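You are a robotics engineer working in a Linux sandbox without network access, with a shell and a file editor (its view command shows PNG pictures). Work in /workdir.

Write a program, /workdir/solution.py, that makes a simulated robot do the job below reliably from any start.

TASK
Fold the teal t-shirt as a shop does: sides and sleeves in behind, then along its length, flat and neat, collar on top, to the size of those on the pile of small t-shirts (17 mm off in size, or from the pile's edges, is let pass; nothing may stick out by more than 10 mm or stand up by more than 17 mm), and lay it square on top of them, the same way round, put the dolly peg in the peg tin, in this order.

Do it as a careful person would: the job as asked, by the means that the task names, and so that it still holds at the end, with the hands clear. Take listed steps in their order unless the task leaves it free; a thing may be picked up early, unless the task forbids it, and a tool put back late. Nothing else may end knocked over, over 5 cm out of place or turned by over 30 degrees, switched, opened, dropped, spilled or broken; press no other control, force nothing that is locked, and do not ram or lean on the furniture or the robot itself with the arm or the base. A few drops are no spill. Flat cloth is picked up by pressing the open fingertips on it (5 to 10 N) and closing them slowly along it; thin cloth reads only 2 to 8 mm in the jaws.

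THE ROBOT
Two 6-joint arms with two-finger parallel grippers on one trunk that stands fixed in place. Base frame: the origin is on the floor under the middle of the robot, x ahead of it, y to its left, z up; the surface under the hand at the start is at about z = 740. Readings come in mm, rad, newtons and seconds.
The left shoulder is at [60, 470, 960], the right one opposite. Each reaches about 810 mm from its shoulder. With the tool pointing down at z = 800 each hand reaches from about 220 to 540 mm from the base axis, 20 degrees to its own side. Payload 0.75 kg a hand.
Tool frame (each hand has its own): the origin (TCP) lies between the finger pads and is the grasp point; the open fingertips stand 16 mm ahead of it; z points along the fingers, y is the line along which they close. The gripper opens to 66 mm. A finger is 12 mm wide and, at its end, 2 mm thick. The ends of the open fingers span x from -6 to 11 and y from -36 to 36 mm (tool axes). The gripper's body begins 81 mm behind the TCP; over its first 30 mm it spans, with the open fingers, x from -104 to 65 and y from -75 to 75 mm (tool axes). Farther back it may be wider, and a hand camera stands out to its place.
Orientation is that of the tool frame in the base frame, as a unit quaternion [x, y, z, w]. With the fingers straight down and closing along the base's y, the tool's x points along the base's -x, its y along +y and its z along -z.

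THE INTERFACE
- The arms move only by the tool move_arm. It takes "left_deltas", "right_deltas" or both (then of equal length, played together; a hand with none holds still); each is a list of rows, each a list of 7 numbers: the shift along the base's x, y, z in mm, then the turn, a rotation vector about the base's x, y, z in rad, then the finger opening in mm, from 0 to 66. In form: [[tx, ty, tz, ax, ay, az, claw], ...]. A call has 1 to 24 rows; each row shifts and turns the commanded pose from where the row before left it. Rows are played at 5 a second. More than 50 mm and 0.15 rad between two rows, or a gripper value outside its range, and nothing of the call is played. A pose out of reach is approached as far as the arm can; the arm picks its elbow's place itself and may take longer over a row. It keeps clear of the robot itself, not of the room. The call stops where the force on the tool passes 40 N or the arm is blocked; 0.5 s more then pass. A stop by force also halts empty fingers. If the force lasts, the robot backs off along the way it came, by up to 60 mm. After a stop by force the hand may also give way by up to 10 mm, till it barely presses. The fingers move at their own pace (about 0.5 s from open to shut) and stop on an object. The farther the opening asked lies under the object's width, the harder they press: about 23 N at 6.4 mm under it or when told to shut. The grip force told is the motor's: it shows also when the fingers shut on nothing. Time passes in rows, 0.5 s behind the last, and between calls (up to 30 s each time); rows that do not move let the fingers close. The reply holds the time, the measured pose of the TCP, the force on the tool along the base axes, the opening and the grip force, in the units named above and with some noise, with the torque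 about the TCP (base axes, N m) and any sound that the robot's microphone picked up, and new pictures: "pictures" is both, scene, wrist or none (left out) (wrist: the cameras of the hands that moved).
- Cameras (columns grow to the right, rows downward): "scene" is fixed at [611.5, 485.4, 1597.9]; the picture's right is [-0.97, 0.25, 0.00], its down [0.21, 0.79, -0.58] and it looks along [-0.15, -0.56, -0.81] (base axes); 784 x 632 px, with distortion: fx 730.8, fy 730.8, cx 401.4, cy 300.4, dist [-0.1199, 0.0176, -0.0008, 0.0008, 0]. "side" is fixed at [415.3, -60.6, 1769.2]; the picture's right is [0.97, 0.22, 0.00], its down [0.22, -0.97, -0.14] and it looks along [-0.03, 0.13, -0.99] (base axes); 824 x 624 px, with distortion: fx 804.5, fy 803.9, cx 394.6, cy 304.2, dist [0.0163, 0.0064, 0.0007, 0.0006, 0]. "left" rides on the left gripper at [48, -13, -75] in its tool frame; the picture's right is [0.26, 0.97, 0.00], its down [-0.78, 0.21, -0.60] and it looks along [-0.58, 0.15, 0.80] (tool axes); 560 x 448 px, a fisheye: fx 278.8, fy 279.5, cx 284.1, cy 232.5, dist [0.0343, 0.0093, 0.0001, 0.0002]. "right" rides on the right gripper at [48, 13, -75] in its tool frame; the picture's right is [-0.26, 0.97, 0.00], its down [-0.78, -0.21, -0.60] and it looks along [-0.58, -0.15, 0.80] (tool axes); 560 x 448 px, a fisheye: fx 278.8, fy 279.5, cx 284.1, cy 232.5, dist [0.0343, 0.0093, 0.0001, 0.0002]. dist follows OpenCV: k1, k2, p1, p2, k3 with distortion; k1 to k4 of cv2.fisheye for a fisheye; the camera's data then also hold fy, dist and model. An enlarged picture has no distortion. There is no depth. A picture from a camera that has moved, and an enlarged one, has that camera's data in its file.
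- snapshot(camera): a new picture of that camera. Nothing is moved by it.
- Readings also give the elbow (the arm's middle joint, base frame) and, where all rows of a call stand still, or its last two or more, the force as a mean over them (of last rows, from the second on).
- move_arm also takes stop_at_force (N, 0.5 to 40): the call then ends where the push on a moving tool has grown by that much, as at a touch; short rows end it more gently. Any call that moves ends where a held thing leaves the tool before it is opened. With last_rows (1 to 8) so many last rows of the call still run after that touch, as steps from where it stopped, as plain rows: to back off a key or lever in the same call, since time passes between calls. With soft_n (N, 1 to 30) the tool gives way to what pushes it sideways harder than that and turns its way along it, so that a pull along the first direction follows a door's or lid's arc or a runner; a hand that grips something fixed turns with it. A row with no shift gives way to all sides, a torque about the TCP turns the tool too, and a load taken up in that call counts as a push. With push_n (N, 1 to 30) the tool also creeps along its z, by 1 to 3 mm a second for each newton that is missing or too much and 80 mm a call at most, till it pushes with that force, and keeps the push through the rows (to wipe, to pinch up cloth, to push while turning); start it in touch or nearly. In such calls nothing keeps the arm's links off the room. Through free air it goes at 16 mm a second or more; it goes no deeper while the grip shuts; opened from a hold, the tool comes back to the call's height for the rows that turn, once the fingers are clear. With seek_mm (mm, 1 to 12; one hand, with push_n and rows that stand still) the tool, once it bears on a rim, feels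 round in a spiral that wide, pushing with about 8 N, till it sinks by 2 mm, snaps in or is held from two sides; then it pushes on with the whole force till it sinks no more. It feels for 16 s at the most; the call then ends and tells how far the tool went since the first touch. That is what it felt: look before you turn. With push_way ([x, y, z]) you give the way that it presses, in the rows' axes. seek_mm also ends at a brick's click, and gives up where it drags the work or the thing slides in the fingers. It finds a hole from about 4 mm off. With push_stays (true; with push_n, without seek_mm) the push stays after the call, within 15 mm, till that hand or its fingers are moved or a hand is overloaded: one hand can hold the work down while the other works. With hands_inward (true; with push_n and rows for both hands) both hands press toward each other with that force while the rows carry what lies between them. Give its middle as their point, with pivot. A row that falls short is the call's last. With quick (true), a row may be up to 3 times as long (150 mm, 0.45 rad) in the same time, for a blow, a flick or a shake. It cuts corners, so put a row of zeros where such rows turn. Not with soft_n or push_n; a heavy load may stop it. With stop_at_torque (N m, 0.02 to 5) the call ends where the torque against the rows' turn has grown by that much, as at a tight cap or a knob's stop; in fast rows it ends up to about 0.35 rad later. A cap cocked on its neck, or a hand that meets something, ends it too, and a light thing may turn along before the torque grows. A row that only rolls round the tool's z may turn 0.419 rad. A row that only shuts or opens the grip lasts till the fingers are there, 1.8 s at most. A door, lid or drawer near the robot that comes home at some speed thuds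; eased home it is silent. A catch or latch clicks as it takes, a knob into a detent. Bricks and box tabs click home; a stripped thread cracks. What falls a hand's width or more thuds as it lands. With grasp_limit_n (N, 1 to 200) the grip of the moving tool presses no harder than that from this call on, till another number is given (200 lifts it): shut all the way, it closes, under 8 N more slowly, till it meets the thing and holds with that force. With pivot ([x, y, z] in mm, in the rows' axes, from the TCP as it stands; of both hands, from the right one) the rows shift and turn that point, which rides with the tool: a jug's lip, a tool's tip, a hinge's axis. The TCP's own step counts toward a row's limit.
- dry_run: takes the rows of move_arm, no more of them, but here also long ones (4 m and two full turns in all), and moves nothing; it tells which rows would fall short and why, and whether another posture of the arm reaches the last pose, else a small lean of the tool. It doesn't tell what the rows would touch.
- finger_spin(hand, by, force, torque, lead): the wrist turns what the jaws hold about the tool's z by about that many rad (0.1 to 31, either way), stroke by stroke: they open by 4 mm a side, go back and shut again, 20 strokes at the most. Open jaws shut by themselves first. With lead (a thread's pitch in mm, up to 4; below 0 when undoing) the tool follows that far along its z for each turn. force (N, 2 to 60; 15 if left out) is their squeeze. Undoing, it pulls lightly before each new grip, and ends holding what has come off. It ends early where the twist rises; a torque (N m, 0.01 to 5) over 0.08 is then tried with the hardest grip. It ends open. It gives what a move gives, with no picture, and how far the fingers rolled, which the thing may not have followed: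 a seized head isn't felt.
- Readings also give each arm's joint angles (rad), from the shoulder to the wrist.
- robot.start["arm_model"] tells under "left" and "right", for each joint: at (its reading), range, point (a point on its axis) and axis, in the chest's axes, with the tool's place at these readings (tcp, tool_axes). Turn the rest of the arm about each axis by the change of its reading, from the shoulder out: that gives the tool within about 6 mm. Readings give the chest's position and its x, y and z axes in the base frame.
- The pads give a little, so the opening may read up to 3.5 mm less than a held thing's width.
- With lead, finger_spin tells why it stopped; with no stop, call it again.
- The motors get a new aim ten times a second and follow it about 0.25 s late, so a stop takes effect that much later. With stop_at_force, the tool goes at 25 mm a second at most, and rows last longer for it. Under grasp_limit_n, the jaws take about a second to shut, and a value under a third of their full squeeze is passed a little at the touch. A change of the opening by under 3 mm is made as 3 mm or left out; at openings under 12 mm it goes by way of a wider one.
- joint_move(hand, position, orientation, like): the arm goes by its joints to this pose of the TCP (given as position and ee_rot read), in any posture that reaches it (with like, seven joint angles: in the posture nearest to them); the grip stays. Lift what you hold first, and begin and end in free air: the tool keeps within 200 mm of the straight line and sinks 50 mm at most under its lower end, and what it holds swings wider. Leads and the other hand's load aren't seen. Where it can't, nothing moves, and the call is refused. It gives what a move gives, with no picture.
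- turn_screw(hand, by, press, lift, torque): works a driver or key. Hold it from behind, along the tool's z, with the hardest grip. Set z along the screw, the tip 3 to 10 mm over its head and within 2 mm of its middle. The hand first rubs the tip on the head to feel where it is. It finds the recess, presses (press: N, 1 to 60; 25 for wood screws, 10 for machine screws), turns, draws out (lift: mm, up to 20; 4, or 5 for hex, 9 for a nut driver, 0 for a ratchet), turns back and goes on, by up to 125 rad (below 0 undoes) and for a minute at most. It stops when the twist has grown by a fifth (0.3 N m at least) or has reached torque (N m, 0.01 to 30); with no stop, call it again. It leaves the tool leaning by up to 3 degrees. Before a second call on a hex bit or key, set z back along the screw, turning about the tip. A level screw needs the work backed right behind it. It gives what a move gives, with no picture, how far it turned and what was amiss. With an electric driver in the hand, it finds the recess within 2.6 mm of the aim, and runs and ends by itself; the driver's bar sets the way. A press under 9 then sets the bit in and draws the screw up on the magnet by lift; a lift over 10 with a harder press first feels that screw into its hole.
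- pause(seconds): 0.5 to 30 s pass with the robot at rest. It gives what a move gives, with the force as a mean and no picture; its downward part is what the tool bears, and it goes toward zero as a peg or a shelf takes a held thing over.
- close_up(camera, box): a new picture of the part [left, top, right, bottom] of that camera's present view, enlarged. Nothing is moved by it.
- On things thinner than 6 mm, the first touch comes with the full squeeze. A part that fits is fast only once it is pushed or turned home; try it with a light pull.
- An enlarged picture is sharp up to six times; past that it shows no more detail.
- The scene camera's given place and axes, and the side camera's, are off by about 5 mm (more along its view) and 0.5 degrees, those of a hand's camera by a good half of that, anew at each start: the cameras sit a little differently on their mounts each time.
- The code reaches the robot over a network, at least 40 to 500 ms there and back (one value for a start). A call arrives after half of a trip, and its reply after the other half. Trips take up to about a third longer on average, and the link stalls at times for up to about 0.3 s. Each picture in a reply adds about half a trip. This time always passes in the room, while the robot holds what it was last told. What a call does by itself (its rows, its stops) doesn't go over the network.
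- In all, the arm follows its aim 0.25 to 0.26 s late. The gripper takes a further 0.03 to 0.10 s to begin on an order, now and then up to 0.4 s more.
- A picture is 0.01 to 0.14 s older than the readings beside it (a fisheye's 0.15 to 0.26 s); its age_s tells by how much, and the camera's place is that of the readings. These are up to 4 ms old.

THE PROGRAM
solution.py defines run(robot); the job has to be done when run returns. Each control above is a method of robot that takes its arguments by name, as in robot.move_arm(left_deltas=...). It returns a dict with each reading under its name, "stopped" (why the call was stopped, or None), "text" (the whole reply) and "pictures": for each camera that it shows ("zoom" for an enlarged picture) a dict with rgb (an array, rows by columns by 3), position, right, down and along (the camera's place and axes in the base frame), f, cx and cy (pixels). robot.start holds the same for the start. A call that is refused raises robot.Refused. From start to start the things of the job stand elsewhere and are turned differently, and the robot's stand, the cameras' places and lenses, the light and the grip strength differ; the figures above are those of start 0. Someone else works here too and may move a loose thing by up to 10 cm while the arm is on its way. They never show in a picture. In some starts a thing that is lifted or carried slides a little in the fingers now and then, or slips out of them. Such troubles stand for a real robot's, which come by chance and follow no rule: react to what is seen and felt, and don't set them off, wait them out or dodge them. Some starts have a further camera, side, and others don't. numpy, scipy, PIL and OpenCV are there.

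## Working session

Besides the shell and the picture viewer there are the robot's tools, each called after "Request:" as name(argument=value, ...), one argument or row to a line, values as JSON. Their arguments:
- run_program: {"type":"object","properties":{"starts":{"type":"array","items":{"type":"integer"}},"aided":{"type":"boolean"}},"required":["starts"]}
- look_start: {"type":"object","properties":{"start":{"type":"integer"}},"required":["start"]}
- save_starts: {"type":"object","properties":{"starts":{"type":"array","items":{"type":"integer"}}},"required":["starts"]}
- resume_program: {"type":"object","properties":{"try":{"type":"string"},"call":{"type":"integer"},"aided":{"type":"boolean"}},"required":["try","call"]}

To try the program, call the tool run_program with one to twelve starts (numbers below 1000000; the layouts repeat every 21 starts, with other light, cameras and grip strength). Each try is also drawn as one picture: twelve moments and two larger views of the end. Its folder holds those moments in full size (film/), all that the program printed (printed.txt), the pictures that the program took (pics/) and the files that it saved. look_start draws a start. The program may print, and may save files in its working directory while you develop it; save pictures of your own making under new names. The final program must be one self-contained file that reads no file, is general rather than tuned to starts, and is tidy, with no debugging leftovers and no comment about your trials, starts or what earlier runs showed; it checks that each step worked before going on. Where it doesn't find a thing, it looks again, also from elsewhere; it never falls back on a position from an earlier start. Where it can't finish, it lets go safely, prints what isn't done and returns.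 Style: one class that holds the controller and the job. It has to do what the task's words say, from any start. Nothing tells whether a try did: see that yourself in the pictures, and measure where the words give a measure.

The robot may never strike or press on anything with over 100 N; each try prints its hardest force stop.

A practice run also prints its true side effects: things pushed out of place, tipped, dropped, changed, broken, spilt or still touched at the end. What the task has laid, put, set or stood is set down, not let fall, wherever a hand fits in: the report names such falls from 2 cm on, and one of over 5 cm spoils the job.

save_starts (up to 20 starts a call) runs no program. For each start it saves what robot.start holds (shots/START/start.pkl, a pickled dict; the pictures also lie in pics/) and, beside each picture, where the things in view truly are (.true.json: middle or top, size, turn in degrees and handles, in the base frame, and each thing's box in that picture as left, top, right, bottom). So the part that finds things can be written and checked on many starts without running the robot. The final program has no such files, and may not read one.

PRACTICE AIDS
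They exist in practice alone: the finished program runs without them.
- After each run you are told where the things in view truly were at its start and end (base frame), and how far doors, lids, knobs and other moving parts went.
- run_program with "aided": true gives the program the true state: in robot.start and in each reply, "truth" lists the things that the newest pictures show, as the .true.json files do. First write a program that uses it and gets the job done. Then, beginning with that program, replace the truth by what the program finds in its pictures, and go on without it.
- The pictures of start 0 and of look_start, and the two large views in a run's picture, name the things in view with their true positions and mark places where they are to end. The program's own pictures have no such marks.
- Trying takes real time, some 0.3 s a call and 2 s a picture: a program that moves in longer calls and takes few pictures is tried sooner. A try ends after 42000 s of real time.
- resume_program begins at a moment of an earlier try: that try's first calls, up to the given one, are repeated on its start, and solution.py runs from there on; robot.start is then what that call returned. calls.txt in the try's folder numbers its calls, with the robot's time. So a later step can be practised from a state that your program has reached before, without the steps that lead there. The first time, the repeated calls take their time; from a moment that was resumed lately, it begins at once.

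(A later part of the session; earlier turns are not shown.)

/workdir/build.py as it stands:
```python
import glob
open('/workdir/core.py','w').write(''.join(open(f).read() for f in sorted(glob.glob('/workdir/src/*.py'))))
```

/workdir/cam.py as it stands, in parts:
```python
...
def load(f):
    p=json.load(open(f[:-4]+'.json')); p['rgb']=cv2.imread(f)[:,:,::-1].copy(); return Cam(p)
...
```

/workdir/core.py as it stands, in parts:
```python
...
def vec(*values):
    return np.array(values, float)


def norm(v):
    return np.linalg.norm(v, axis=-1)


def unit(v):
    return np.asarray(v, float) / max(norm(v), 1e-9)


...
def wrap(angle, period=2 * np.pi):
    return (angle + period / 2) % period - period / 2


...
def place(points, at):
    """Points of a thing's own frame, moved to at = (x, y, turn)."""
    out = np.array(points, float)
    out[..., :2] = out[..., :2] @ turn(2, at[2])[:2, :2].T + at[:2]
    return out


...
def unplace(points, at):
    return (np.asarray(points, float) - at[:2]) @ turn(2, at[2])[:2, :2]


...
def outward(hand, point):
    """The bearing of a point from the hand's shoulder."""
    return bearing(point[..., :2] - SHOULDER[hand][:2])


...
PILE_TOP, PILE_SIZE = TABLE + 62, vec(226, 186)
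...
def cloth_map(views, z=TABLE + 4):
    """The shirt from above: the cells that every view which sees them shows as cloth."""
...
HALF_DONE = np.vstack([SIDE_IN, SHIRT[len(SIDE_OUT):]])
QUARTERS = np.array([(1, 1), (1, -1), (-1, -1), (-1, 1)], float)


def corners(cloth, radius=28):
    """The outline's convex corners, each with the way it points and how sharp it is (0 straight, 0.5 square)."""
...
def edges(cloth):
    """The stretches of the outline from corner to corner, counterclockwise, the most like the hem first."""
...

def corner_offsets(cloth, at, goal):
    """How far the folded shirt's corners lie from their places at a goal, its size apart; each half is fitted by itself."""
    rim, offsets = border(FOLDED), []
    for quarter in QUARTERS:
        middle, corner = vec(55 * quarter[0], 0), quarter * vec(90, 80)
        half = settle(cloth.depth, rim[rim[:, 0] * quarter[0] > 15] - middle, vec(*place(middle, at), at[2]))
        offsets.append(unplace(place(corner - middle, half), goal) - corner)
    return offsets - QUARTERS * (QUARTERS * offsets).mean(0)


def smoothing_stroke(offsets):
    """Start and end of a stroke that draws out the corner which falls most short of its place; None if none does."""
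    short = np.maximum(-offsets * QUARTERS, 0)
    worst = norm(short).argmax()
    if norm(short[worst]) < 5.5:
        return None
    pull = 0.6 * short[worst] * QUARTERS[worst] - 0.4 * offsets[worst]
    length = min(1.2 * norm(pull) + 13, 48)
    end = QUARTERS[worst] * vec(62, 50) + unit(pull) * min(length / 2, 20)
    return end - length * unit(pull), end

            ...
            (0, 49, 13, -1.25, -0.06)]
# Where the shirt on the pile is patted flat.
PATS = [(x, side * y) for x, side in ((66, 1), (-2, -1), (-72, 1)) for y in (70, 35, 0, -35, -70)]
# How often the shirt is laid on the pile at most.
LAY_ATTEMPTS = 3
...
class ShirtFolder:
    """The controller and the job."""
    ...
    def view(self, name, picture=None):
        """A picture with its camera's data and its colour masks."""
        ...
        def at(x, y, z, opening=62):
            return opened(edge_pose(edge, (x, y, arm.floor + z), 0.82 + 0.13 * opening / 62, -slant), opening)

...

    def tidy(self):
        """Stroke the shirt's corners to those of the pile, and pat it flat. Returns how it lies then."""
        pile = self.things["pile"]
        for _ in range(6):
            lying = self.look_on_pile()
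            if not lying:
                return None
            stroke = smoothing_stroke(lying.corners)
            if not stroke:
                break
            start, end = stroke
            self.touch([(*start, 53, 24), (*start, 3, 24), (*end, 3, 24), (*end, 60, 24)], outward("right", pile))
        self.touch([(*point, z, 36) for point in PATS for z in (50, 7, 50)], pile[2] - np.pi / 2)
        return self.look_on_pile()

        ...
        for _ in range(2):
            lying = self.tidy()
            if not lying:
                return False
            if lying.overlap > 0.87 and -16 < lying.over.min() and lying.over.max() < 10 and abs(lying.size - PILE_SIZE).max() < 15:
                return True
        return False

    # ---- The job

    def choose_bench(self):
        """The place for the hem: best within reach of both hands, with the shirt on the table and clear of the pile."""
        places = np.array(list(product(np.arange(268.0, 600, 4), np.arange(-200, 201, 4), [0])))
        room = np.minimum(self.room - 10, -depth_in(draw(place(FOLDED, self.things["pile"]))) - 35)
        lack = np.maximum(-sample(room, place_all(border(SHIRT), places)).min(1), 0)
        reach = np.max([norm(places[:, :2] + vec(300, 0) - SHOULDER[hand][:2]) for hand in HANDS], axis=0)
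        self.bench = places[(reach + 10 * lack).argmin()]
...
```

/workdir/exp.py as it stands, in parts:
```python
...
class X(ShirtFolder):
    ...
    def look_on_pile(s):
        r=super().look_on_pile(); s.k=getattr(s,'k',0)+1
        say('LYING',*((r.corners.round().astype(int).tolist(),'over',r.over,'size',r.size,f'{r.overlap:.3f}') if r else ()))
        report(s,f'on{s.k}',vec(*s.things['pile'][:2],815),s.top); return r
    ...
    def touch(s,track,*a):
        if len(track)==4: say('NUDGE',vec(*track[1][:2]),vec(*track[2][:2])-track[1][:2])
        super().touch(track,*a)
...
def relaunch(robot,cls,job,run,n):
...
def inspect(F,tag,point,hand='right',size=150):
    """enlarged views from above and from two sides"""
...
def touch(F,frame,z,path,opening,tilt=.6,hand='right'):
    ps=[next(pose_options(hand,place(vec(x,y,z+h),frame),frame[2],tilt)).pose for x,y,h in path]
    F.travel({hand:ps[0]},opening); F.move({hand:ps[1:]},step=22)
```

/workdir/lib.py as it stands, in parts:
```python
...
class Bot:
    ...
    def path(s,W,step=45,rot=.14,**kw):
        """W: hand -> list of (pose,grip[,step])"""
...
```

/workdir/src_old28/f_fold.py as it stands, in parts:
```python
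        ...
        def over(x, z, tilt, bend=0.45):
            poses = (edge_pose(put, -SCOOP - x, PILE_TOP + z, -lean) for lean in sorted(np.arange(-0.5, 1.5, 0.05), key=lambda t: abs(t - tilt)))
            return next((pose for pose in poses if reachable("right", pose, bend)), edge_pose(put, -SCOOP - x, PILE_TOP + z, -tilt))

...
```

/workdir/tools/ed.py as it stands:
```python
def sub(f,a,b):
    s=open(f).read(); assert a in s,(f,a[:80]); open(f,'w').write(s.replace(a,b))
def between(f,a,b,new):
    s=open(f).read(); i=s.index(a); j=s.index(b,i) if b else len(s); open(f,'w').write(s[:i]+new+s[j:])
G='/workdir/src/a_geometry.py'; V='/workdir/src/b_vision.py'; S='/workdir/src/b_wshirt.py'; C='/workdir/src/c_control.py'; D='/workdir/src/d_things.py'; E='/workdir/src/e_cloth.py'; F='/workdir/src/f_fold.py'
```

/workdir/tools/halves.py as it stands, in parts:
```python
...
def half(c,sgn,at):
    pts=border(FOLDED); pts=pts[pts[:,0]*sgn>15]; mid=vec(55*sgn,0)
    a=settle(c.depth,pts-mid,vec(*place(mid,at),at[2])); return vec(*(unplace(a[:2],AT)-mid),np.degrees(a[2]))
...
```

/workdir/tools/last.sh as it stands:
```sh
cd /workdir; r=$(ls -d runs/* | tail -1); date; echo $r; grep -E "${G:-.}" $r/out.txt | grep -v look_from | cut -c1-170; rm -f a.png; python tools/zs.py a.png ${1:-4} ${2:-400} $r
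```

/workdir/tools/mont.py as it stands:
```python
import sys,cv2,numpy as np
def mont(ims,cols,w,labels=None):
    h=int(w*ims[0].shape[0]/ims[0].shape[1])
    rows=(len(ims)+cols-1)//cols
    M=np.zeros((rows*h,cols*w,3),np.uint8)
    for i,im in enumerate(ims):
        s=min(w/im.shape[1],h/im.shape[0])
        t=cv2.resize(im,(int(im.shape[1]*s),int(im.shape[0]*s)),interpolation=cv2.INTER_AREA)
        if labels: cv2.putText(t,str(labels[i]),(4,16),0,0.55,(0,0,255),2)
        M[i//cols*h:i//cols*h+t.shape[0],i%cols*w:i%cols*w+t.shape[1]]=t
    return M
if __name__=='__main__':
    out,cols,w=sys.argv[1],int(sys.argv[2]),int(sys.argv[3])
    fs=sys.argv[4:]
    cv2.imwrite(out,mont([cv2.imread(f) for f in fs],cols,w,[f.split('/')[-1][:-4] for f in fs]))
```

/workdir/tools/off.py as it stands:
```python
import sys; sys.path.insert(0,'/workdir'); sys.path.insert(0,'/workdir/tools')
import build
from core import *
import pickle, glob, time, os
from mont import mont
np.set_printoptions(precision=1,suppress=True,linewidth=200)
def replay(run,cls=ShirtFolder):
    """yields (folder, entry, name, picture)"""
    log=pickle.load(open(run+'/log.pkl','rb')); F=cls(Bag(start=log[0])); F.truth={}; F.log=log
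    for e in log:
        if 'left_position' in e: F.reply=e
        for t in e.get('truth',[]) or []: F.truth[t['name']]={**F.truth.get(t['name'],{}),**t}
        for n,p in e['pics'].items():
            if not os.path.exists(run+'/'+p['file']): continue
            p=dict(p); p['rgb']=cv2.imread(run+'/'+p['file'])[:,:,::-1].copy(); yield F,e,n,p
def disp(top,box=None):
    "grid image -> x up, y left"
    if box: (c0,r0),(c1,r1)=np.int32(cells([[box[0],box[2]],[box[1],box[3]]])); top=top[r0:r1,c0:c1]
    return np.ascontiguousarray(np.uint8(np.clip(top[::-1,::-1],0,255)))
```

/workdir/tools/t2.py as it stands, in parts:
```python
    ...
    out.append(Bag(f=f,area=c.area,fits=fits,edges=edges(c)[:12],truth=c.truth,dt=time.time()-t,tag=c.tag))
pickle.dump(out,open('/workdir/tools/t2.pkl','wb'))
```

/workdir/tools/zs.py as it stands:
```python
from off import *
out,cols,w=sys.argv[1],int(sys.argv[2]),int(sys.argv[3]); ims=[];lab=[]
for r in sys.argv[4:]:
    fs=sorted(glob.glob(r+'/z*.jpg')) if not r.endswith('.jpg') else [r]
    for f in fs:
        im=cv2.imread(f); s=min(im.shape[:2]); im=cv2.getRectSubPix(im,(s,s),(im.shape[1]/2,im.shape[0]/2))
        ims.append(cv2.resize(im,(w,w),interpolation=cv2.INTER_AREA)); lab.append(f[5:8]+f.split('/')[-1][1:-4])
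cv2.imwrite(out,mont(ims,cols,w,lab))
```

View /workdir/a.png

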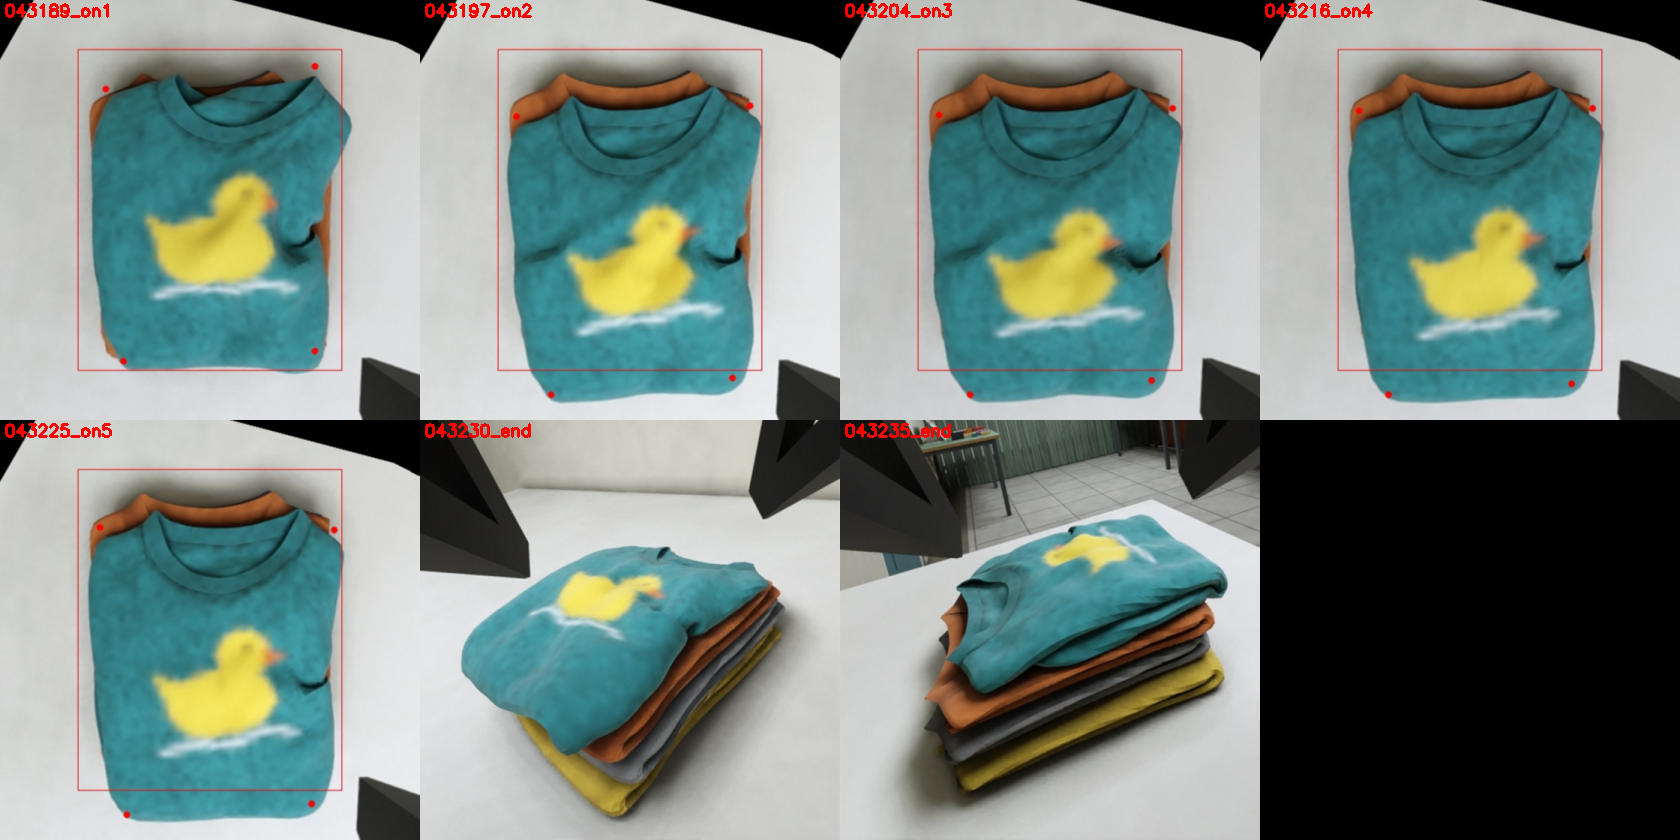

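```bash
cd /workdir; cat > /tmp/e.py <<'E'
import sys; sys.path.insert(0,'/workdir/tools')
from ed import *
between(S,'def corner_offsets',None,'''def corner_offsets(cloth, at, goal):
    """How far the folded shirt's corners lie from their places at a goal; what sticks out of it counts half."""
    points, local = QUARTERS * vec(90, 80), unplace(cloth.outline, goal)
    offsets = unplace(place(points, at), goal) - points
    return offsets + ((local.min(0) + local.max(0)) / 2 - offsets.mean(0)) / 2


def smoothing_stroke(offsets):
    """Start and end of a stroke that draws out the corner which falls most short of its place; None if none does."""
    short = np.maximum(-offsets * QUARTERS, 0)
    worst = norm(short).argmax()
    if norm(short[worst]) < 5:
        return None
    pull = 0.6 * short[worst] * QUARTERS[worst] - 0.4 * offsets[worst]
    stroke = unit(pull) * min(0.9 * norm(pull) + STROKE_SLACK, 45) - STROKE_DRIFT
    end = QUARTERS[worst] * vec(62, 50) + stroke * min(0.5, 20 / norm(stroke))
    return end - stroke, end


''')
sub(S,"QUARTERS = np.array([(1, 1), (1, -1), (-1, -1), (-1, 1)], float)\n","""QUARTERS = np.array([(1, 1), (1, -1), (-1, -1), (-1, 1)], float)
# The folded shirt follows a stroke only after so much of it, and drifts by so much besides.
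STROKE_SLACK, STROKE_DRIFT = 11.0, vec(2, -5)
""")
between(C,'# Where the shirt on the pile is patted flat.','# How often','''# Where the shirt on the pile is stretched by opening the fingers on it, and where it is patted flat.
STRETCHES = [(0, -62), (0, -25), (0, 45), (0, -66)]
PATS = [(x, side * y) for x, side, ys in ((66, 1, 5), (30, -1, 4), (-2, 1, 5), (-38, -1, 4), (-72, 1, 5))
        for y in 35 * (np.arange(ys) - (ys - 1) / 2)]
''')
between(F,'    def tidy(self','    # ---- The job','''    def stretch(self, lying):
        """Draw out the wrinkle that hanging leaves across the shirt: press the fingers on either side of it and open them."""
        middle = lying.corners.mean(0)
        self.touch([(*(middle + point), z, opening) for point in STRETCHES
                    for z, opening in ((58, 40), (6, 40), (6, 53), (6, 66), (6, 66), (52, 66))], self.things["pile"][2] - np.pi / 2)

    def square_up(self):
        """Stroke the shirt's corners to those of the pile. Returns how it lies then."""
        lying = self.look_on_pile()
        for _ in range(6):
            stroke = lying and smoothing_stroke(lying.corners)
            if not stroke:
                break
            start, end = stroke
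            self.touch([(*start, 53, 24), (*start, 3, 24), (*end, 3, 24), (*end, 60, 24)], outward("right", self.things["pile"]))
            lying = self.look_on_pile()
        return lying

    def made_neat(self):
        """Stretch, square and pat the shirt on the pile. Returns whether its shape, size and edges are then the pile's."""
        lying = self.look_on_pile()
        for _ in range(2):
            if lying:
                self.stretch(lying)
            if not (lying and self.square_up()):
                return False
            self.touch([(*point, z, 36) for point in PATS for z in (47, 1, 47)], self.things["pile"][2] - np.pi / 2)
            lying = self.look_on_pile()
            if lying and lying.overlap > 0.87 and -16 < lying.over.min() and lying.over.max() < 10 and abs(lying.size - PILE_SIZE).max() < 15:
                return True
        return False

''')
E
python /tmp/e.py; python build.py
cat > solution.py <<'E'
import sys; sys.path.insert(0,'/workdir')
from exp import *
def job(F):
    F.made_neat()
    inspect(F,'end',vec(*F.things['pile'][:2],815))
def run(robot): relaunch(robot,X,job,'042_start134',182)
E
python -c "import core; print(core.PATS)"
```

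```text
[(66, np.float64(-70.0)), (66, np.float64(-35.0)), (66, np.float64(0.0)), (66, np.float64(35.0)), (66, np.float64(70.0)), (30, np.float64(52.5)), (30, np.float64(17.5)), (30, np.float64(-17.5)), (30, np.float64(-52.5)), (-2, np.float64(-70.0)), (-2, np.float64(-35.0)), (-2, np.float64(0.0)), (-2, np.float64(35.0)), (-2, np.float64(70.0)), (-38, np.float64(52.5)), (-38, np.float64(17.5)), (-38, np.float64(-17.5)), (-38, np.float64(-52.5)), (-72, np.float64(-70.0)), (-72, np.float64(-35.0)), (-72, np.float64(0.0)), (-72, np.float64(35.0)), (-72, np.float64(70.0))]
```

Request:
resume_program(
  try="042_start134",
  call=182,
  aided=true,
)

```text
start 134: the program ran to its end; ended at 578 s after 42 calls; force stops 0; side effects: none; picture: runs/044_start134/film.png
truly, at the start (base frame, mm): teal t-shirt middle [554.0, -114.0, 766.0], its own corners (two of the hem, then the upper outer ends) [[572.0, -119.0, 741.0], [533.0, -65.0, 741.0], [508.0, -31.0, 745.0], [626.0, -182.0, 741.0]], the middle of its top edge [543.0, 0.0, 741.0], 24% lying open; dolly peg middle [349.0, 39.0, 747.0], turned -44.0 degrees; peg tin top [552.0, 132.0, 744.0], turned -80.0 degrees; peg tin middle [552.0, 132.0, 765.0], turned -80.0 degrees
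truly, at the end (base frame, mm): teal t-shirt middle [538.0, -675.0, 816.0], its own corners (two of the hem, then the upper outer ends) [[626.0, -659.0, 807.0], [611.0, -705.0, 807.0], [572.0, -620.0, 803.0], [572.0, -623.0, 824.0]], the middle of its top edge [648.0, -700.0, 804.0], 25% lying open; dolly peg middle [544.0, 360.0, 747.0], turned -90.0 degrees; peg tin top [766.0, 321.0, 744.0], turned -90.0 degrees; folded orange t-shirt middle [549.0, -680.0, 792.0], turned -94.0 degrees; folded grey t-shirt middle [559.0, -684.0, 771.0], turned -92.0 degrees; folded yellow t-shirt middle [553.0, -681.0, 750.0], turned -95.0 degrees
```

```bash
cd /workdir; G="LYING|REPORT|NUDGE|TIDY|Error|line" bash tools/last.sh 4 420
```

```text
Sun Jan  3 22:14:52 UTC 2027
runs/044_start134
LYING [[2, -10], [-10, -9], [-10, 4], [2, 4]] over [ -6.9   5.4 -16.1  -4.3] size [204.  183.4] 0.863
REPORT on1 com [-12.   4.] neck [ 85. -19.] [[-97, -76], [78, -97], [84, 75], [-109, 64]] z 19.0 58.0 slab [549.0, -680.0] -94.0
LYING [[0, -11], [-11, -11], [-11, 2], [1, 2]] over [ -3.4   5.4 -14.5  -7.3] size [210.1 179.5] 0.895
REPORT on2 com [-13.   3.] neck [ 93. -19.] [[-100, -77], [78, -98], [87, 76], [-110, 65]] z 15.0 40.0 slab [549.0, -680.0] -94.0
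NUDGE [ 52.8 -56.4] [18.4 12.8]
LYING [[-1, -3], [-2, -3], [-2, -2], [-1, -2]] over [-4.  -1.  -7.9 -7.4] size [214.2 177.2] 0.903
REPORT on3 com [-11.   4.] neck [101. -13.] [[-100, -78], [113, -69], [88, 76], [-110, 64]] z 15.0 38.0 slab [549.0, -680.0] -94.0
LYING [[1, -5], [-3, -5], [-3, -1], [1, -1]] over [-2.6  0.8 -4.5 -7.5] size [219.2 177.6] 0.930
REPORT on4 com [-11.   4.] neck [100. -13.] [[-99, -80], [112, -69], [97, 75], [-112, 66]] z 14.0 36.0 slab [549.0, -680.0] -94.0
TIDY True
```

View /workdir/a.png

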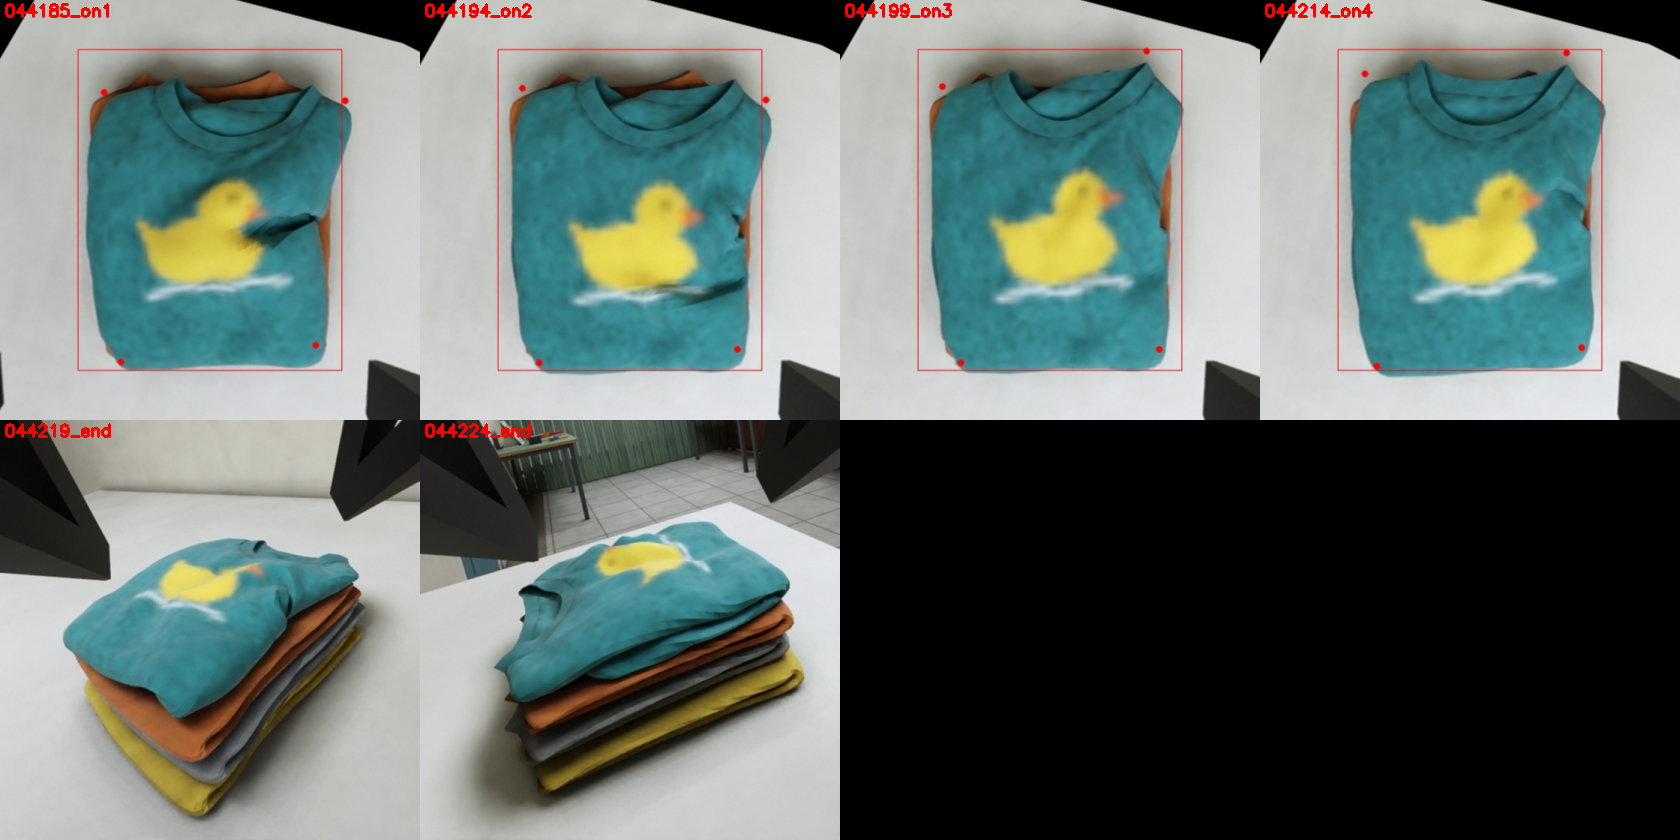

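```bash
cd /workdir; cat > tools/t3.py <<'E'
from off import *
D=pickle.load(open('tools/t2.pkl','rb')); print(len(D),np.mean([d.dt for d in D]))
rows=[]
for d in D:
    q=np.array(d.truth['own_corners'])[:2,:2]
    def err(p): p=np.array(p); return min(norm(p-q).max(),norm(p[::-1]-q).max())
    fits=sorted(d.fits,key=lambda f:-f.overlap); b=fits[0]; other=next((f.overlap for f in fits if abs(wrap(f.at[2]-b.at[2]))>.7),0)
    e=d.edges[0] if d.edges else None
    rows.append((d.f[5:],d.area/1000,b.overlap,other,np.degrees(wrap(b.at[2])),err(place([(0,150),(0,-150)],b.at)),e.doubt,err([c.point for c in e.ends])))
for r in sorted(rows,key=lambda r:-r[2]):
    if r[2]<.87 and (r[5]>60 or r[7]>50 or r[6]>2.3 or abs(r[4])>25): print('%-26s %4.0f  fit %.3f %.3f %5.0f err %4.0f | edge %.1f err %4.0f'%r)
print([r for r in rows if r[2]>=.87 and r[5]>60])
E
python tools/t3.py
```

```text
306 0.08305547284144982
015_start26/m107.pkl        127  fit 0.869 0.782     6 err   79 | edge 0.5 err   36
042_start131/m395.pkl       125  fit 0.869 0.767   -79 err   29 | edge 1.4 err   18
042_start127/m159.pkl       123  fit 0.869 0.759   178 err   15 | edge 1.2 err   21
042_start131/m353.pkl       123  fit 0.866 0.804  -161 err   61 | edge 3.0 err  427
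042_start127/m141.pkl       125  fit 0.861 0.804   167 err   31 | edge 3.1 err   15
015_start30/m251.pkl        124  fit 0.861 0.774   160 err   76 | edge 5.3 err  397
040_start125/m088.pkl       122  fit 0.857 0.796    27 err   42 | edge 2.8 err  445
015_start28/m093.pkl        121  fit 0.855 0.784     9 err   99 | edge 0.5 err   41
015_start26/m094.pkl        121  fit 0.853 0.771     6 err   80 | edge 0.6 err   37
013_start7/m155.pkl         122  fit 0.853 0.747   -12 err  148 | edge 4.6 err  332
042_start139/m376.pkl       120  fit 0.852 0.782   156 err   54 | edge 6.4 err  274
042_start139/m460.pkl       122  fit 0.852 0.767   161 err   47 | edge 3.4 err  439
015_start21/m097.pkl        121  fit 0.849 0.767    80 err   16 | edge 0.4 err    9
042_start139/m418.pkl       121  fit 0.846 0.776   158 err   49 | edge 3.9 err   18
042_start126/m529.pkl       119  fit 0.846 0.767     1 err   20 | edge 2.5 err   15
015_start22/m108.pkl        119  fit 0.843 0.788    80 err   38 | edge 0.5 err   11
015_start24/m143.pkl        119  fit 0.843 0.781     7 err   29 | edge 2.4 err   14
015_start28/m106.pkl        121  fit 0.842 0.786    10 err   95 | edge 0.5 err   38
042_start139/m396.pkl       118  fit 0.839 0.784  -149 err   77 | edge 5.1 err  413
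015_start21/m197.pkl        121  fit 0.838 0.756    74 err   19 | edge 0.3 err   11
042_start126/m170.pkl       119  fit 0.836 0.768     6 err   33 | edge 2.0 err  315
042_start126/m096.pkl       118  fit 0.836 0.786    -2 err   15 | edge 2.2 err  335
042_start139/m332.pkl       118  fit 0.835 0.759  -108 err   79 | edge 5.0 err   31
042_start131/m376.pkl       118  fit 0.831 0.749  -154 err   51 | edge 4.4 err  342
042_start126/m489.pkl       118  fit 0.830 0.757   -55 err  144 | edge 5.7 err  405
042_start139/m492.pkl       117  fit 0.830 0.774  -158 err   87 | edge 3.2 err  410
028_start63/m114.pkl        118  fit 0.830 0.766    -0 err   54 | edge 6.5 err   13
042_start139/m438.pkl       118  fit 0.830 0.804  -154 err   88 | edge 2.3 err  242
013_start7/m195.pkl         119  fit 0.828 0.768   -22 err  144 | edge 5.4 err  401
013_start7/m179.pkl         119  fit 0.826 0.769   -22 err  143 | edge 5.4 err  401
042_start126/m140.pkl       116  fit 0.824 0.772     3 err   25 | edge 1.7 err  318
028_start69/m075.pkl        115  fit 0.816 0.781    22 err   48 | edge 2.4 err  412
040_start118/m300.pkl       115  fit 0.811 0.779     6 err   82 | edge 4.8 err  347
013_start7/m098.pkl         114  fit 0.810 0.770    -1 err   98 | edge 5.4 err  340
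013_start4/m198.pkl         119  fit 0.809 0.777     4 err   81 | edge 3.1 err   26
040_start118/m282.pkl       115  fit 0.809 0.756   -76 err   48 | edge 4.6 err    9
013_start4/m168.pkl         119  fit 0.808 0.775     4 err   81 | edge 3.3 err   27
013_start4/m188.pkl         119  fit 0.808 0.775     4 err   81 | edge 5.3 err  333
013_start4/m178.pkl         119  fit 0.807 0.776     4 err   82 | edge 3.3 err   27
015_start23/m158.pkl        116  fit 0.806 0.769    67 err  153 | edge 27.6 err  204
042_start126/m507.pkl       114  fit 0.805 0.770   -29 err   41 | edge 4.3 err  422
013_start4/m153.pkl         113  fit 0.802 0.759     6 err   89 | edge 2.4 err  293
040_start125/m189.pkl       111  fit 0.789 0.739    31 err   33 | edge 2.8 err  290
042_start139/m473.pkl       113  fit 0.787 0.736   163 err   44 | edge 3.4 err  306
015_start23/m138.pkl        112  fit 0.785 0.752    69 err  157 | edge 6.8 err  329
040_start118/m319.pkl       113  fit 0.784 0.731   -84 err   64 | edge 1.9 err  326
015_start38/m196.pkl        111  fit 0.784 0.757  -159 err   37 | edge 1.6 err  404
013_start0/m149.pkl         111  fit 0.783 0.764   137 err   85 | edge 4.4 err  266
028_start72/m087.pkl        110  fit 0.783 0.747    19 err   39 | edge 1.4 err  397
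040_start125/m148.pkl       111  fit 0.779 0.738    97 err   44 | edge 2.3 err    7
029_start96/m072.pkl        110  fit 0.778 0.738    19 err   60 | edge 1.0 err  423
028_start64/m117.pkl        111  fit 0.776 0.732    76 err   24 | edge 0.3 err    5
042_start140/m089.pkl       109  fit 0.772 0.732    18 err   37 | edge 2.3 err  373
029_start85/m094.pkl        109  fit 0.771 0.737    18 err   38 | edge 2.6 err  373
028_start64/m139.pkl        113  fit 0.771 0.756    83 err   33 | edge 0.7 err   12
040_start123/m075.pkl       109  fit 0.770 0.735    23 err   25 | edge 0.9 err  423
023_start22/m159.pkl        110  fit 0.770 0.765    -3 err   60 | edge 4.8 err  385
028_start70/m073.pkl        108  fit 0.768 0.748    19 err   84 | edge 2.4 err  394
029_start98/m089.pkl        108  fit 0.766 0.733    21 err   36 | edge 1.5 err  394
020_start22/m161.pkl        109  fit 0.766 0.763    -3 err   82 | edge 4.3 err  383
042_start126/m461.pkl       109  fit 0.766 0.718   -80 err   19 | edge 4.0 err   12
029_start94/m080.pkl        107  fit 0.760 0.731    24 err   23 | edge 1.1 err  415
042_start130/m074.pkl       107  fit 0.759 0.730    20 err   47 | edge 1.9 err  401
015_start38/m155.pkl        106  fit 0.759 0.738   154 err  100 | edge 2.2 err  395
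028_start62/m075.pkl        107  fit 0.758 0.740    19 err   84 | edge 1.5 err  396
042_start134/m075.pkl       107  fit 0.758 0.742    15 err   33 | edge 0.5 err  399
013_start12/m124.pkl        108  fit 0.755 0.740  -162 err   50 | edge 1.7 err   15
040_start121/m086.pkl       106  fit 0.754 0.738    22 err   75 | edge 1.8 err  419
013_start12/m131.pkl        108  fit 0.754 0.740  -162 err   50 | edge 1.7 err   15
028_start80/m085.pkl        106  fit 0.752 0.729    17 err   61 | edge 1.4 err  368
040_start114/m096.pkl       106  fit 0.750 0.727    19 err   52 | edge 0.8 err  404
042_start141/m074.pkl       106  fit 0.750 0.722    20 err   32 | edge 1.4 err  387
028_start77/m096.pkl        105  fit 0.749 0.719    20 err   48 | edge 2.1 err  363
015_start29/m075.pkl        104  fit 0.749 0.715   160 err   41 | edge 0.8 err   12
013_start0/m099.pkl         104  fit 0.741 0.713   167 err   50 | edge 1.5 err   12
042_start131/m079.pkl       104  fit 0.739 0.720    17 err   94 | edge 2.7 err  379
042_start133/m075.pkl       104  fit 0.736 0.718    24 err   35 | edge 0.6 err  406
015_start21/m114.pkl        104  fit 0.734 0.686    79 err  241 | edge 4.1 err  227
040_start115/m082.pkl       103  fit 0.732 0.716    19 err   51 | edge 1.7 err  374
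042_start139/m531.pkl       103  fit 0.730 0.724  -153 err   63 | edge 4.7 err  366
029_start90/m075.pkl        103  fit 0.730 0.704    18 err   42 | edge 1.4 err  388
015_start33/m072.pkl        102  fit 0.728 0.709   164 err   64 | edge 0.9 err    5
015_start25/m075.pkl        102  fit 0.727 0.701   164 err   57 | edge 1.0 err   12
028_start67/m083.pkl        102  fit 0.726 0.708    17 err   84 | edge 1.4 err  394
028_start79/m090.pkl        102  fit 0.726 0.714    22 err   50 | edge 1.2 err  370
022_start22/m159.pkl        103  fit 0.725 0.720   166 err  416 | edge 3.8 err  392
029_start92/m073.pkl        102  fit 0.725 0.710    20 err   21 | edge 0.7 err  406
015_start23/m113.pkl        102  fit 0.723 0.696    65 err   81 | edge 4.9 err  306
021_start22/m161.pkl        102  fit 0.723 0.717   166 err  417 | edge 3.8 err  401
029_start88/m073.pkl        102  fit 0.722 0.708    20 err   55 | edge 1.2 err  403
015_start38/m120.pkl        103  fit 0.721 0.713    62 err  123 | edge 4.4 err   60
013_start4/m133.pkl         101  fit 0.717 0.716    93 err  321 | edge 0.7 err   12
015_start24/m169.pkl        101  fit 0.714 0.712     8 err   97 | edge 4.1 err  396
042_start139/m512.pkl       101  fit 0.713 0.683  -134 err  195 | edge 4.7 err  274
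013_start7/m221.pkl         100  fit 0.712 0.688   -12 err   95 | edge 4.5 err  293
015_start25/m120.pkl        100  fit 0.710 0.703     1 err  112 | edge 2.0 err  362
015_start22/m155.pkl        100  fit 0.710 0.703   165 err  423 | edge 3.9 err  408
040_start111/m075.pkl       100  fit 0.709 0.706    14 err   83 | edge 1.2 err  369
029_start91/m083.pkl        100  fit 0.709 0.685    18 err   46 | edge 0.7 err  377
042_start139/m097.pkl        99  fit 0.703 0.696    27 err   32 | edge 1.0 err   16
040_start105/m075.pkl        98  fit 0.699 0.679    18 err   59 | edge 2.0 err  354
013_start7/m122.pkl         100  fit 0.699 0.679  -178 err   29 | edge 1.1 err    4
028_start63/m076.pkl         99  fit 0.699 0.684    18 err   43 | edge 1.0 err  374
015_start30/m231.pkl         99  fit 0.692 0.661    48 err  230 | edge 6.6 err  240
040_start124/m076.pkl        97  fit 0.692 0.681    18 err   78 | edge 2.6 err  358
015_start26/m075.pkl         97  fit 0.692 0.688   162 err   53 | edge 0.3 err   10
042_start137/m075.pkl        97  fit 0.691 0.687    22 err   54 | edge 1.2 err  373
013_start11/m078.pkl         97  fit 0.690 0.674   166 err   39 | edge 0.5 err    4
029_start95/m090.pkl         97  fit 0.688 0.674    20 err   57 | edge 1.7 err  365
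015_start21/m075.pkl         96  fit 0.686 0.682   162 err   58 | edge 0.7 err   12
013_start11/m172.pkl         96  fit 0.681 0.652   174 err   43 | edge 1.6 err   28
042_start126/m440.pkl        96  fit 0.677 0.677     0 err  433 | edge 3.5 err   24
015_start38/m097.pkl         95  fit 0.673 0.665   -76 err  393 | edge 3.4 err  345
015_start26/m119.pkl         94  fit 0.671 0.668     1 err  123 | edge 1.8 err  336
040_start118/m338.pkl        96  fit 0.668 0.639   -85 err  212 | edge 2.0 err  250
013_start12/m104.pkl         94  fit 0.667 0.667    -6 err  285 | edge 2.7 err  116
013_start0/m173.pkl          96  fit 0.664 0.651    36 err  299 | edge 4.7 err  317
015_start29/m120.pkl         93  fit 0.664 0.661     1 err  112 | edge 1.9 err  323
015_start32/m074.pkl         93  fit 0.663 0.661   167 err   51 | edge 0.7 err    9
015_start32/m119.pkl         93  fit 0.662 0.660    -5 err   93 | edge 2.6 err  298
015_start23/m181.pkl         97  fit 0.662 0.658  -100 err  344 | edge 0.9 err    6
013_start11/m102.pkl         93  fit 0.661 0.660    80 err  272 | edge 3.7 err  344
015_start24/m113.pkl         93  fit 0.657 0.651   -67 err  423 | edge 1.8 err    5
015_start28/m074.pkl         91  fit 0.656 0.654   158 err   51 | edge 1.6 err    7
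013_start8/m162.pkl          93  fit 0.655 0.639    47 err  248 | edge 5.8 err  405
013_start11/m127.pkl         91  fit 0.650 0.649   140 err   50 | edge 2.8 err  336
013_start3/m132.pkl          90  fit 0.641 0.641   136 err   86 | edge 4.5 err  200
040_start118/m207.pkl        90  fit 0.637 0.636    81 err  331 | edge 0.9 err   12
015_start33/m115.pkl         89  fit 0.633 0.629    -0 err   77 | edge 1.4 err  340
015_start28/m118.pkl         88  fit 0.625 0.620     3 err  102 | edge 2.5 err  304
015_start30/m207.pkl         88  fit 0.623 0.619   -68 err  424 | edge 3.4 err  282
015_start23/m088.pkl         87  fit 0.623 0.619   -73 err  366 | edge 9.4 err  272
013_start7/m076.pkl          88  fit 0.622 0.617   159 err   51 | edge 2.1 err    8
042_start127/m206.pkl        87  fit 0.620 0.620    94 err   38 | edge 1.8 err   14
015_start30/m182.pkl         87  fit 0.620 0.613    45 err  201 | edge 5.1 err  226
042_start131/m332.pkl        88  fit 0.619 0.613  -141 err  274 | edge 4.5 err  279
042_start126/m547.pkl        87  fit 0.615 0.611    80 err  387 | edge 0.7 err   13
040_start118/m155.pkl        87  fit 0.611 0.611    78 err  337 | edge 1.0 err   12
015_start38/m137.pkl         86  fit 0.611 0.603    54 err  179 | edge 8.2 err  314
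013_start8/m119.pkl          84  fit 0.598 0.597    -2 err  292 | edge 1.4 err  286
042_start131/m455.pkl        83  fit 0.588 0.587   -10 err  319 | edge 0.4 err   20
015_start23/m201.pkl         82  fit 0.585 0.585   176 err  340 | edge 0.7 err   11
040_start118/m248.pkl        83  fit 0.584 0.584    75 err  314 | edge 0.7 err    9
015_start30/m146.pkl         81  fit 0.576 0.575   -79 err  378 | edge 2.2 err  116
[('015_start29/m093.pkl', np.float64(124.964), np.float64(0.8802581667893337), np.float64(0.7685074507928918), np.float64(4.393850920350404), np.float64(67.71273032483691), np.float64(0.3489017941269298), np.float64(35.56726005424177)), ('015_start29/m107.pkl', np.float64(128.172), np.float64(0.8779419966536531), np.float64(0.7863027532688424), np.float64(3.7713655033538944), np.float64(68.92234684280602), np.float64(0.2957005080519763), np.float64(34.91039452965129))]
```

```bash
cd /workdir; cat > tools/t4.py <<'E'
from off import *
for run in sorted(glob.glob('runs/04[02]_*'))+sorted(glob.glob('runs/029_*')):
    ms=[pickle.load(open(f,'rb')) for f in sorted(glob.glob(run+'/m[0-9]*.pkl'))]
    m=next((a for a,b in zip(ms,ms[1:]) if a.tag=='spread' and b.tag=='checked'),None)
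    if m is None: continue
    log=pickle.load(open(run+'/log.pkl','rb')); F=ShirtFolder(Bag(start=log[0])); out={}
    for e in log:
        if 'left_position' in e: F.reply=e
        if not (e['n']<8 or m.n-4<e['n']<=m.n): continue
        if 'errors' in e: F.errors=e['errors']
        for n,p in e['pics'].items():
            if e['n']==0: continue
            p=dict(p); p['rgb']=cv2.imread(run+'/'+p['file'])[:,:,::-1].copy(); v=F.view(n,p)
            if e['n']>8:
                c=cloth_map([v]); out[n]=(c.centre,c.area/1000,c.hidden)
    t=vec(*m.truth['centre'][:2])
    print(run[5:],int(run.split('start')[1])%21,*[f'{n[:2]} {(c-t).round()} {a:.0f} {h:.2f} |' for n,(c,a,h) in out.items()],f'{m.area/1000:.0f}')
E
python tools/t4.py
```

```text
040_start105 0 le [ 2. 59.] 86 0.33 | ri [ -4. -49.] 87 0.40 | sc [-7. -2.] 131 0.28 | si [-8.  2.] 131 0.00 | 129
040_start107 2 le [-5. 61.] 92 0.30 | ri [ -3. -61.] 90 0.29 | sc [-6.  8.] 142 0.01 | si [-9.  1.] 139 0.00 | 136
040_start108 3 le [-7. 13.] 126 0.24 | ri [-7. -8.] 125 0.21 | 133
040_start111 6 le [-10.  63.] 85 0.31 | ri [-12. -51.] 93 0.30 | sc [-162.   73.] 24 0.52 | si [ 9. 27.] 108 0.25 | 135
040_start114 9 le [-2. 52.] 91 0.31 | ri [ -3. -55.] 87 0.32 | sc [-12.   5.] 133 0.19 | si [  1. -14.] 123 0.41 | 131
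040_start115 10 le [-7. 44.] 97 0.30 | ri [-13. -71.] 79 0.33 | sc [-14.  -3.] 134 0.28 | si [-7.  4.] 129 0.24 | 133
040_start121 16 le [-5. 64.] 77 0.33 | ri [ -2. -43.] 92 0.28 | sc [-8. -1.] 128 0.16 | si [-6.  2.] 128 0.19 | 126
040_start122 17 le [-4. 58.] 89 0.33 | ri [ -9. -58.] 92 0.29 | sc [-13.  -3.] 138 0.11 | si [-14.   0.] 133 0.07 | 135
040_start123 18 le [-4. 58.] 92 0.29 | ri [-11. -56.] 85 0.32 | sc [-36.   9.] 124 0.27 | si [-15.   1.] 136 0.00 | 134
040_start124 19 le [ 5. 65.] 84 0.30 | ri [  3. -47.] 86 0.31 | sc [-0. -1.] 129 0.27 | si [-3.  5.] 131 0.01 | 128
040_start125 20 le [-6. 53.] 100 0.30 | ri [ -8. -62.] 85 0.31 | sc [-12.   5.] 137 0.20 | si [-11.   2.] 138 0.00 | 136
042_start126 0 le [11. 69.] 84 0.31 | ri [ 12. -39.] 95 0.36 | sc [-22.  -0.] 134 0.04 | si [3. 8.] 134 0.02 | 120
042_start127 1 le [-27.  49.] 94 0.30 | ri [-10. -61.] 84 0.32 | sc [-15.  -8.] 133 0.32 | si [-34.  19.] 109 0.24 | 126
042_start130 4 le [-5. 61.] 89 0.30 | ri [ -6. -49.] 91 0.30 | sc [-59.   7.] 102 0.29 | si [-21.   1.] 129 0.18 | 133
042_start131 5 le [ 0. 79.] 75 0.34 | ri [ -9. -34.] 97 0.29 | sc [-19.  23.] 122 0.32 | si [-7.  6.] 133 0.21 | 129
042_start133 7 le [-7. 49.] 93 0.35 | ri [-10. -61.] 95 0.39 | sc [-18. -11.] 141 0.25 | si [-17.  -6.] 139 0.21 | 138
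042_start134 8 le [-12.  56.] 90 0.30 | ri [-10. -60.] 86 0.32 | sc [-21.   3.] 133 0.24 | si [-39.  32.] 107 0.25 | 133
042_start137 11 le [-10.  56.] 91 0.30 | ri [-19. -59.] 87 0.31 | sc [-18.  -1.] 134 0.28 | si [-18.  -0.] 138 0.00 | 134
042_start138 12 le [ 4. 65.] 80 0.30 | ri [ -4. -48.] 91 0.31 | sc [-10.  -5.] 134 0.12 | si [-12.   0.] 130 0.13 | 127
042_start139 13 le [-23.   2.] 130 0.06 | ri [  10. -113.] 40 0.38 | sc [-53.  12.] 107 0.31 | si [-18.   0.] 132 0.01 | 128
042_start140 14 le [-11.  61.] 90 0.29 | ri [ -9. -58.] 87 0.31 | sc [-18.  -1.] 136 0.17 | si [-14.   2.] 137 0.08 | 136
042_start141 15 le [-4. 53.] 91 0.31 | ri [ -1. -68.] 90 0.31 | sc [-9. -6.] 136 0.10 | si [-8. -6.] 138 0.00 | 136
042_start143 17 le [-3. 61.] 89 0.30 | ri [ -7. -56.] 92 0.30 | sc [-13.  -3.] 138 0.25 | si [-6.  4.] 133 0.13 | 136
029_start85 1 le [-11.  53.] 87 0.40 | ri [ -3. -65.] 91 0.30 | sc [-11.  -0.] 144 0.16 | si [-5. -2.] 133 0.26 | 135
029_start86 2 le [-4. 44.] 100 0.28 | ri [ -3. -68.] 81 0.33 | sc [-20.   7.] 127 0.31 | si [-9.  0.] 134 0.00 | 133
029_start87 3 le [ 4. 59.] 92 0.37 | ri [  5. -54.] 93 0.29 | sc [12.  3.] 130 0.33 | si [ 3. -6.] 134 0.34 | 139
029_start88 4 le [-1. 62.] 93 0.30 | ri [ -2. -57.] 92 0.30 | sc [-4. -0.] 135 0.40 | si [-8.  4.] 137 0.09 | 138
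029_start89 5 le [-1. 58.] 86 0.30 | ri [-10. -55.] 90 0.31 | sc [-14.  -4.] 133 0.25 | si [-6. 19.] 118 0.32 | 132
029_start90 6 le [-6. 56.] 90 0.29 | ri [ -9. -54.] 92 0.31 | sc [ 10. -15.] 115 0.23 | si [-13.  -1.] 137 0.00 | 133
029_start91 7 le [-3. 59.] 85 0.31 | ri [ -1. -50.] 92 0.36 | sc [-14.  -4.] 136 0.26 | si [-13.  -1.] 136 0.06 | 132
029_start92 8 le [-4. 51.] 99 0.29 | ri [  2. -60.] 91 0.31 | sc [-14.   1.] 141 0.26 | si [-10.  -2.] 143 0.00 | 139
029_start94 10 le [-5. 59.] 91 0.30 | ri [ -3. -53.] 86 0.31 | sc [-33.  52.] 86 0.55 | si [-25.  17.] 125 0.27 | 133
029_start95 11 le [-5. 63.] 91 0.30 | ri [-12. -50.] 94 0.29 | sc [22.  2.] 119 0.24 | si [-11.   1.] 138 0.10 | 134
029_start96 12 le [ 1. 59.] 89 0.30 | ri [ -2. -54.] 92 0.30 | sc [-18.  17.] 127 0.23 | si [-8.  2.] 135 0.10 | 134
029_start98 14 le [-4. 49.] 99 0.28 | ri [ -2. -63.] 88 0.31 | sc [-2.  2.] 136 0.23 | si [-7.  3.] 139 0.07 | 137
```

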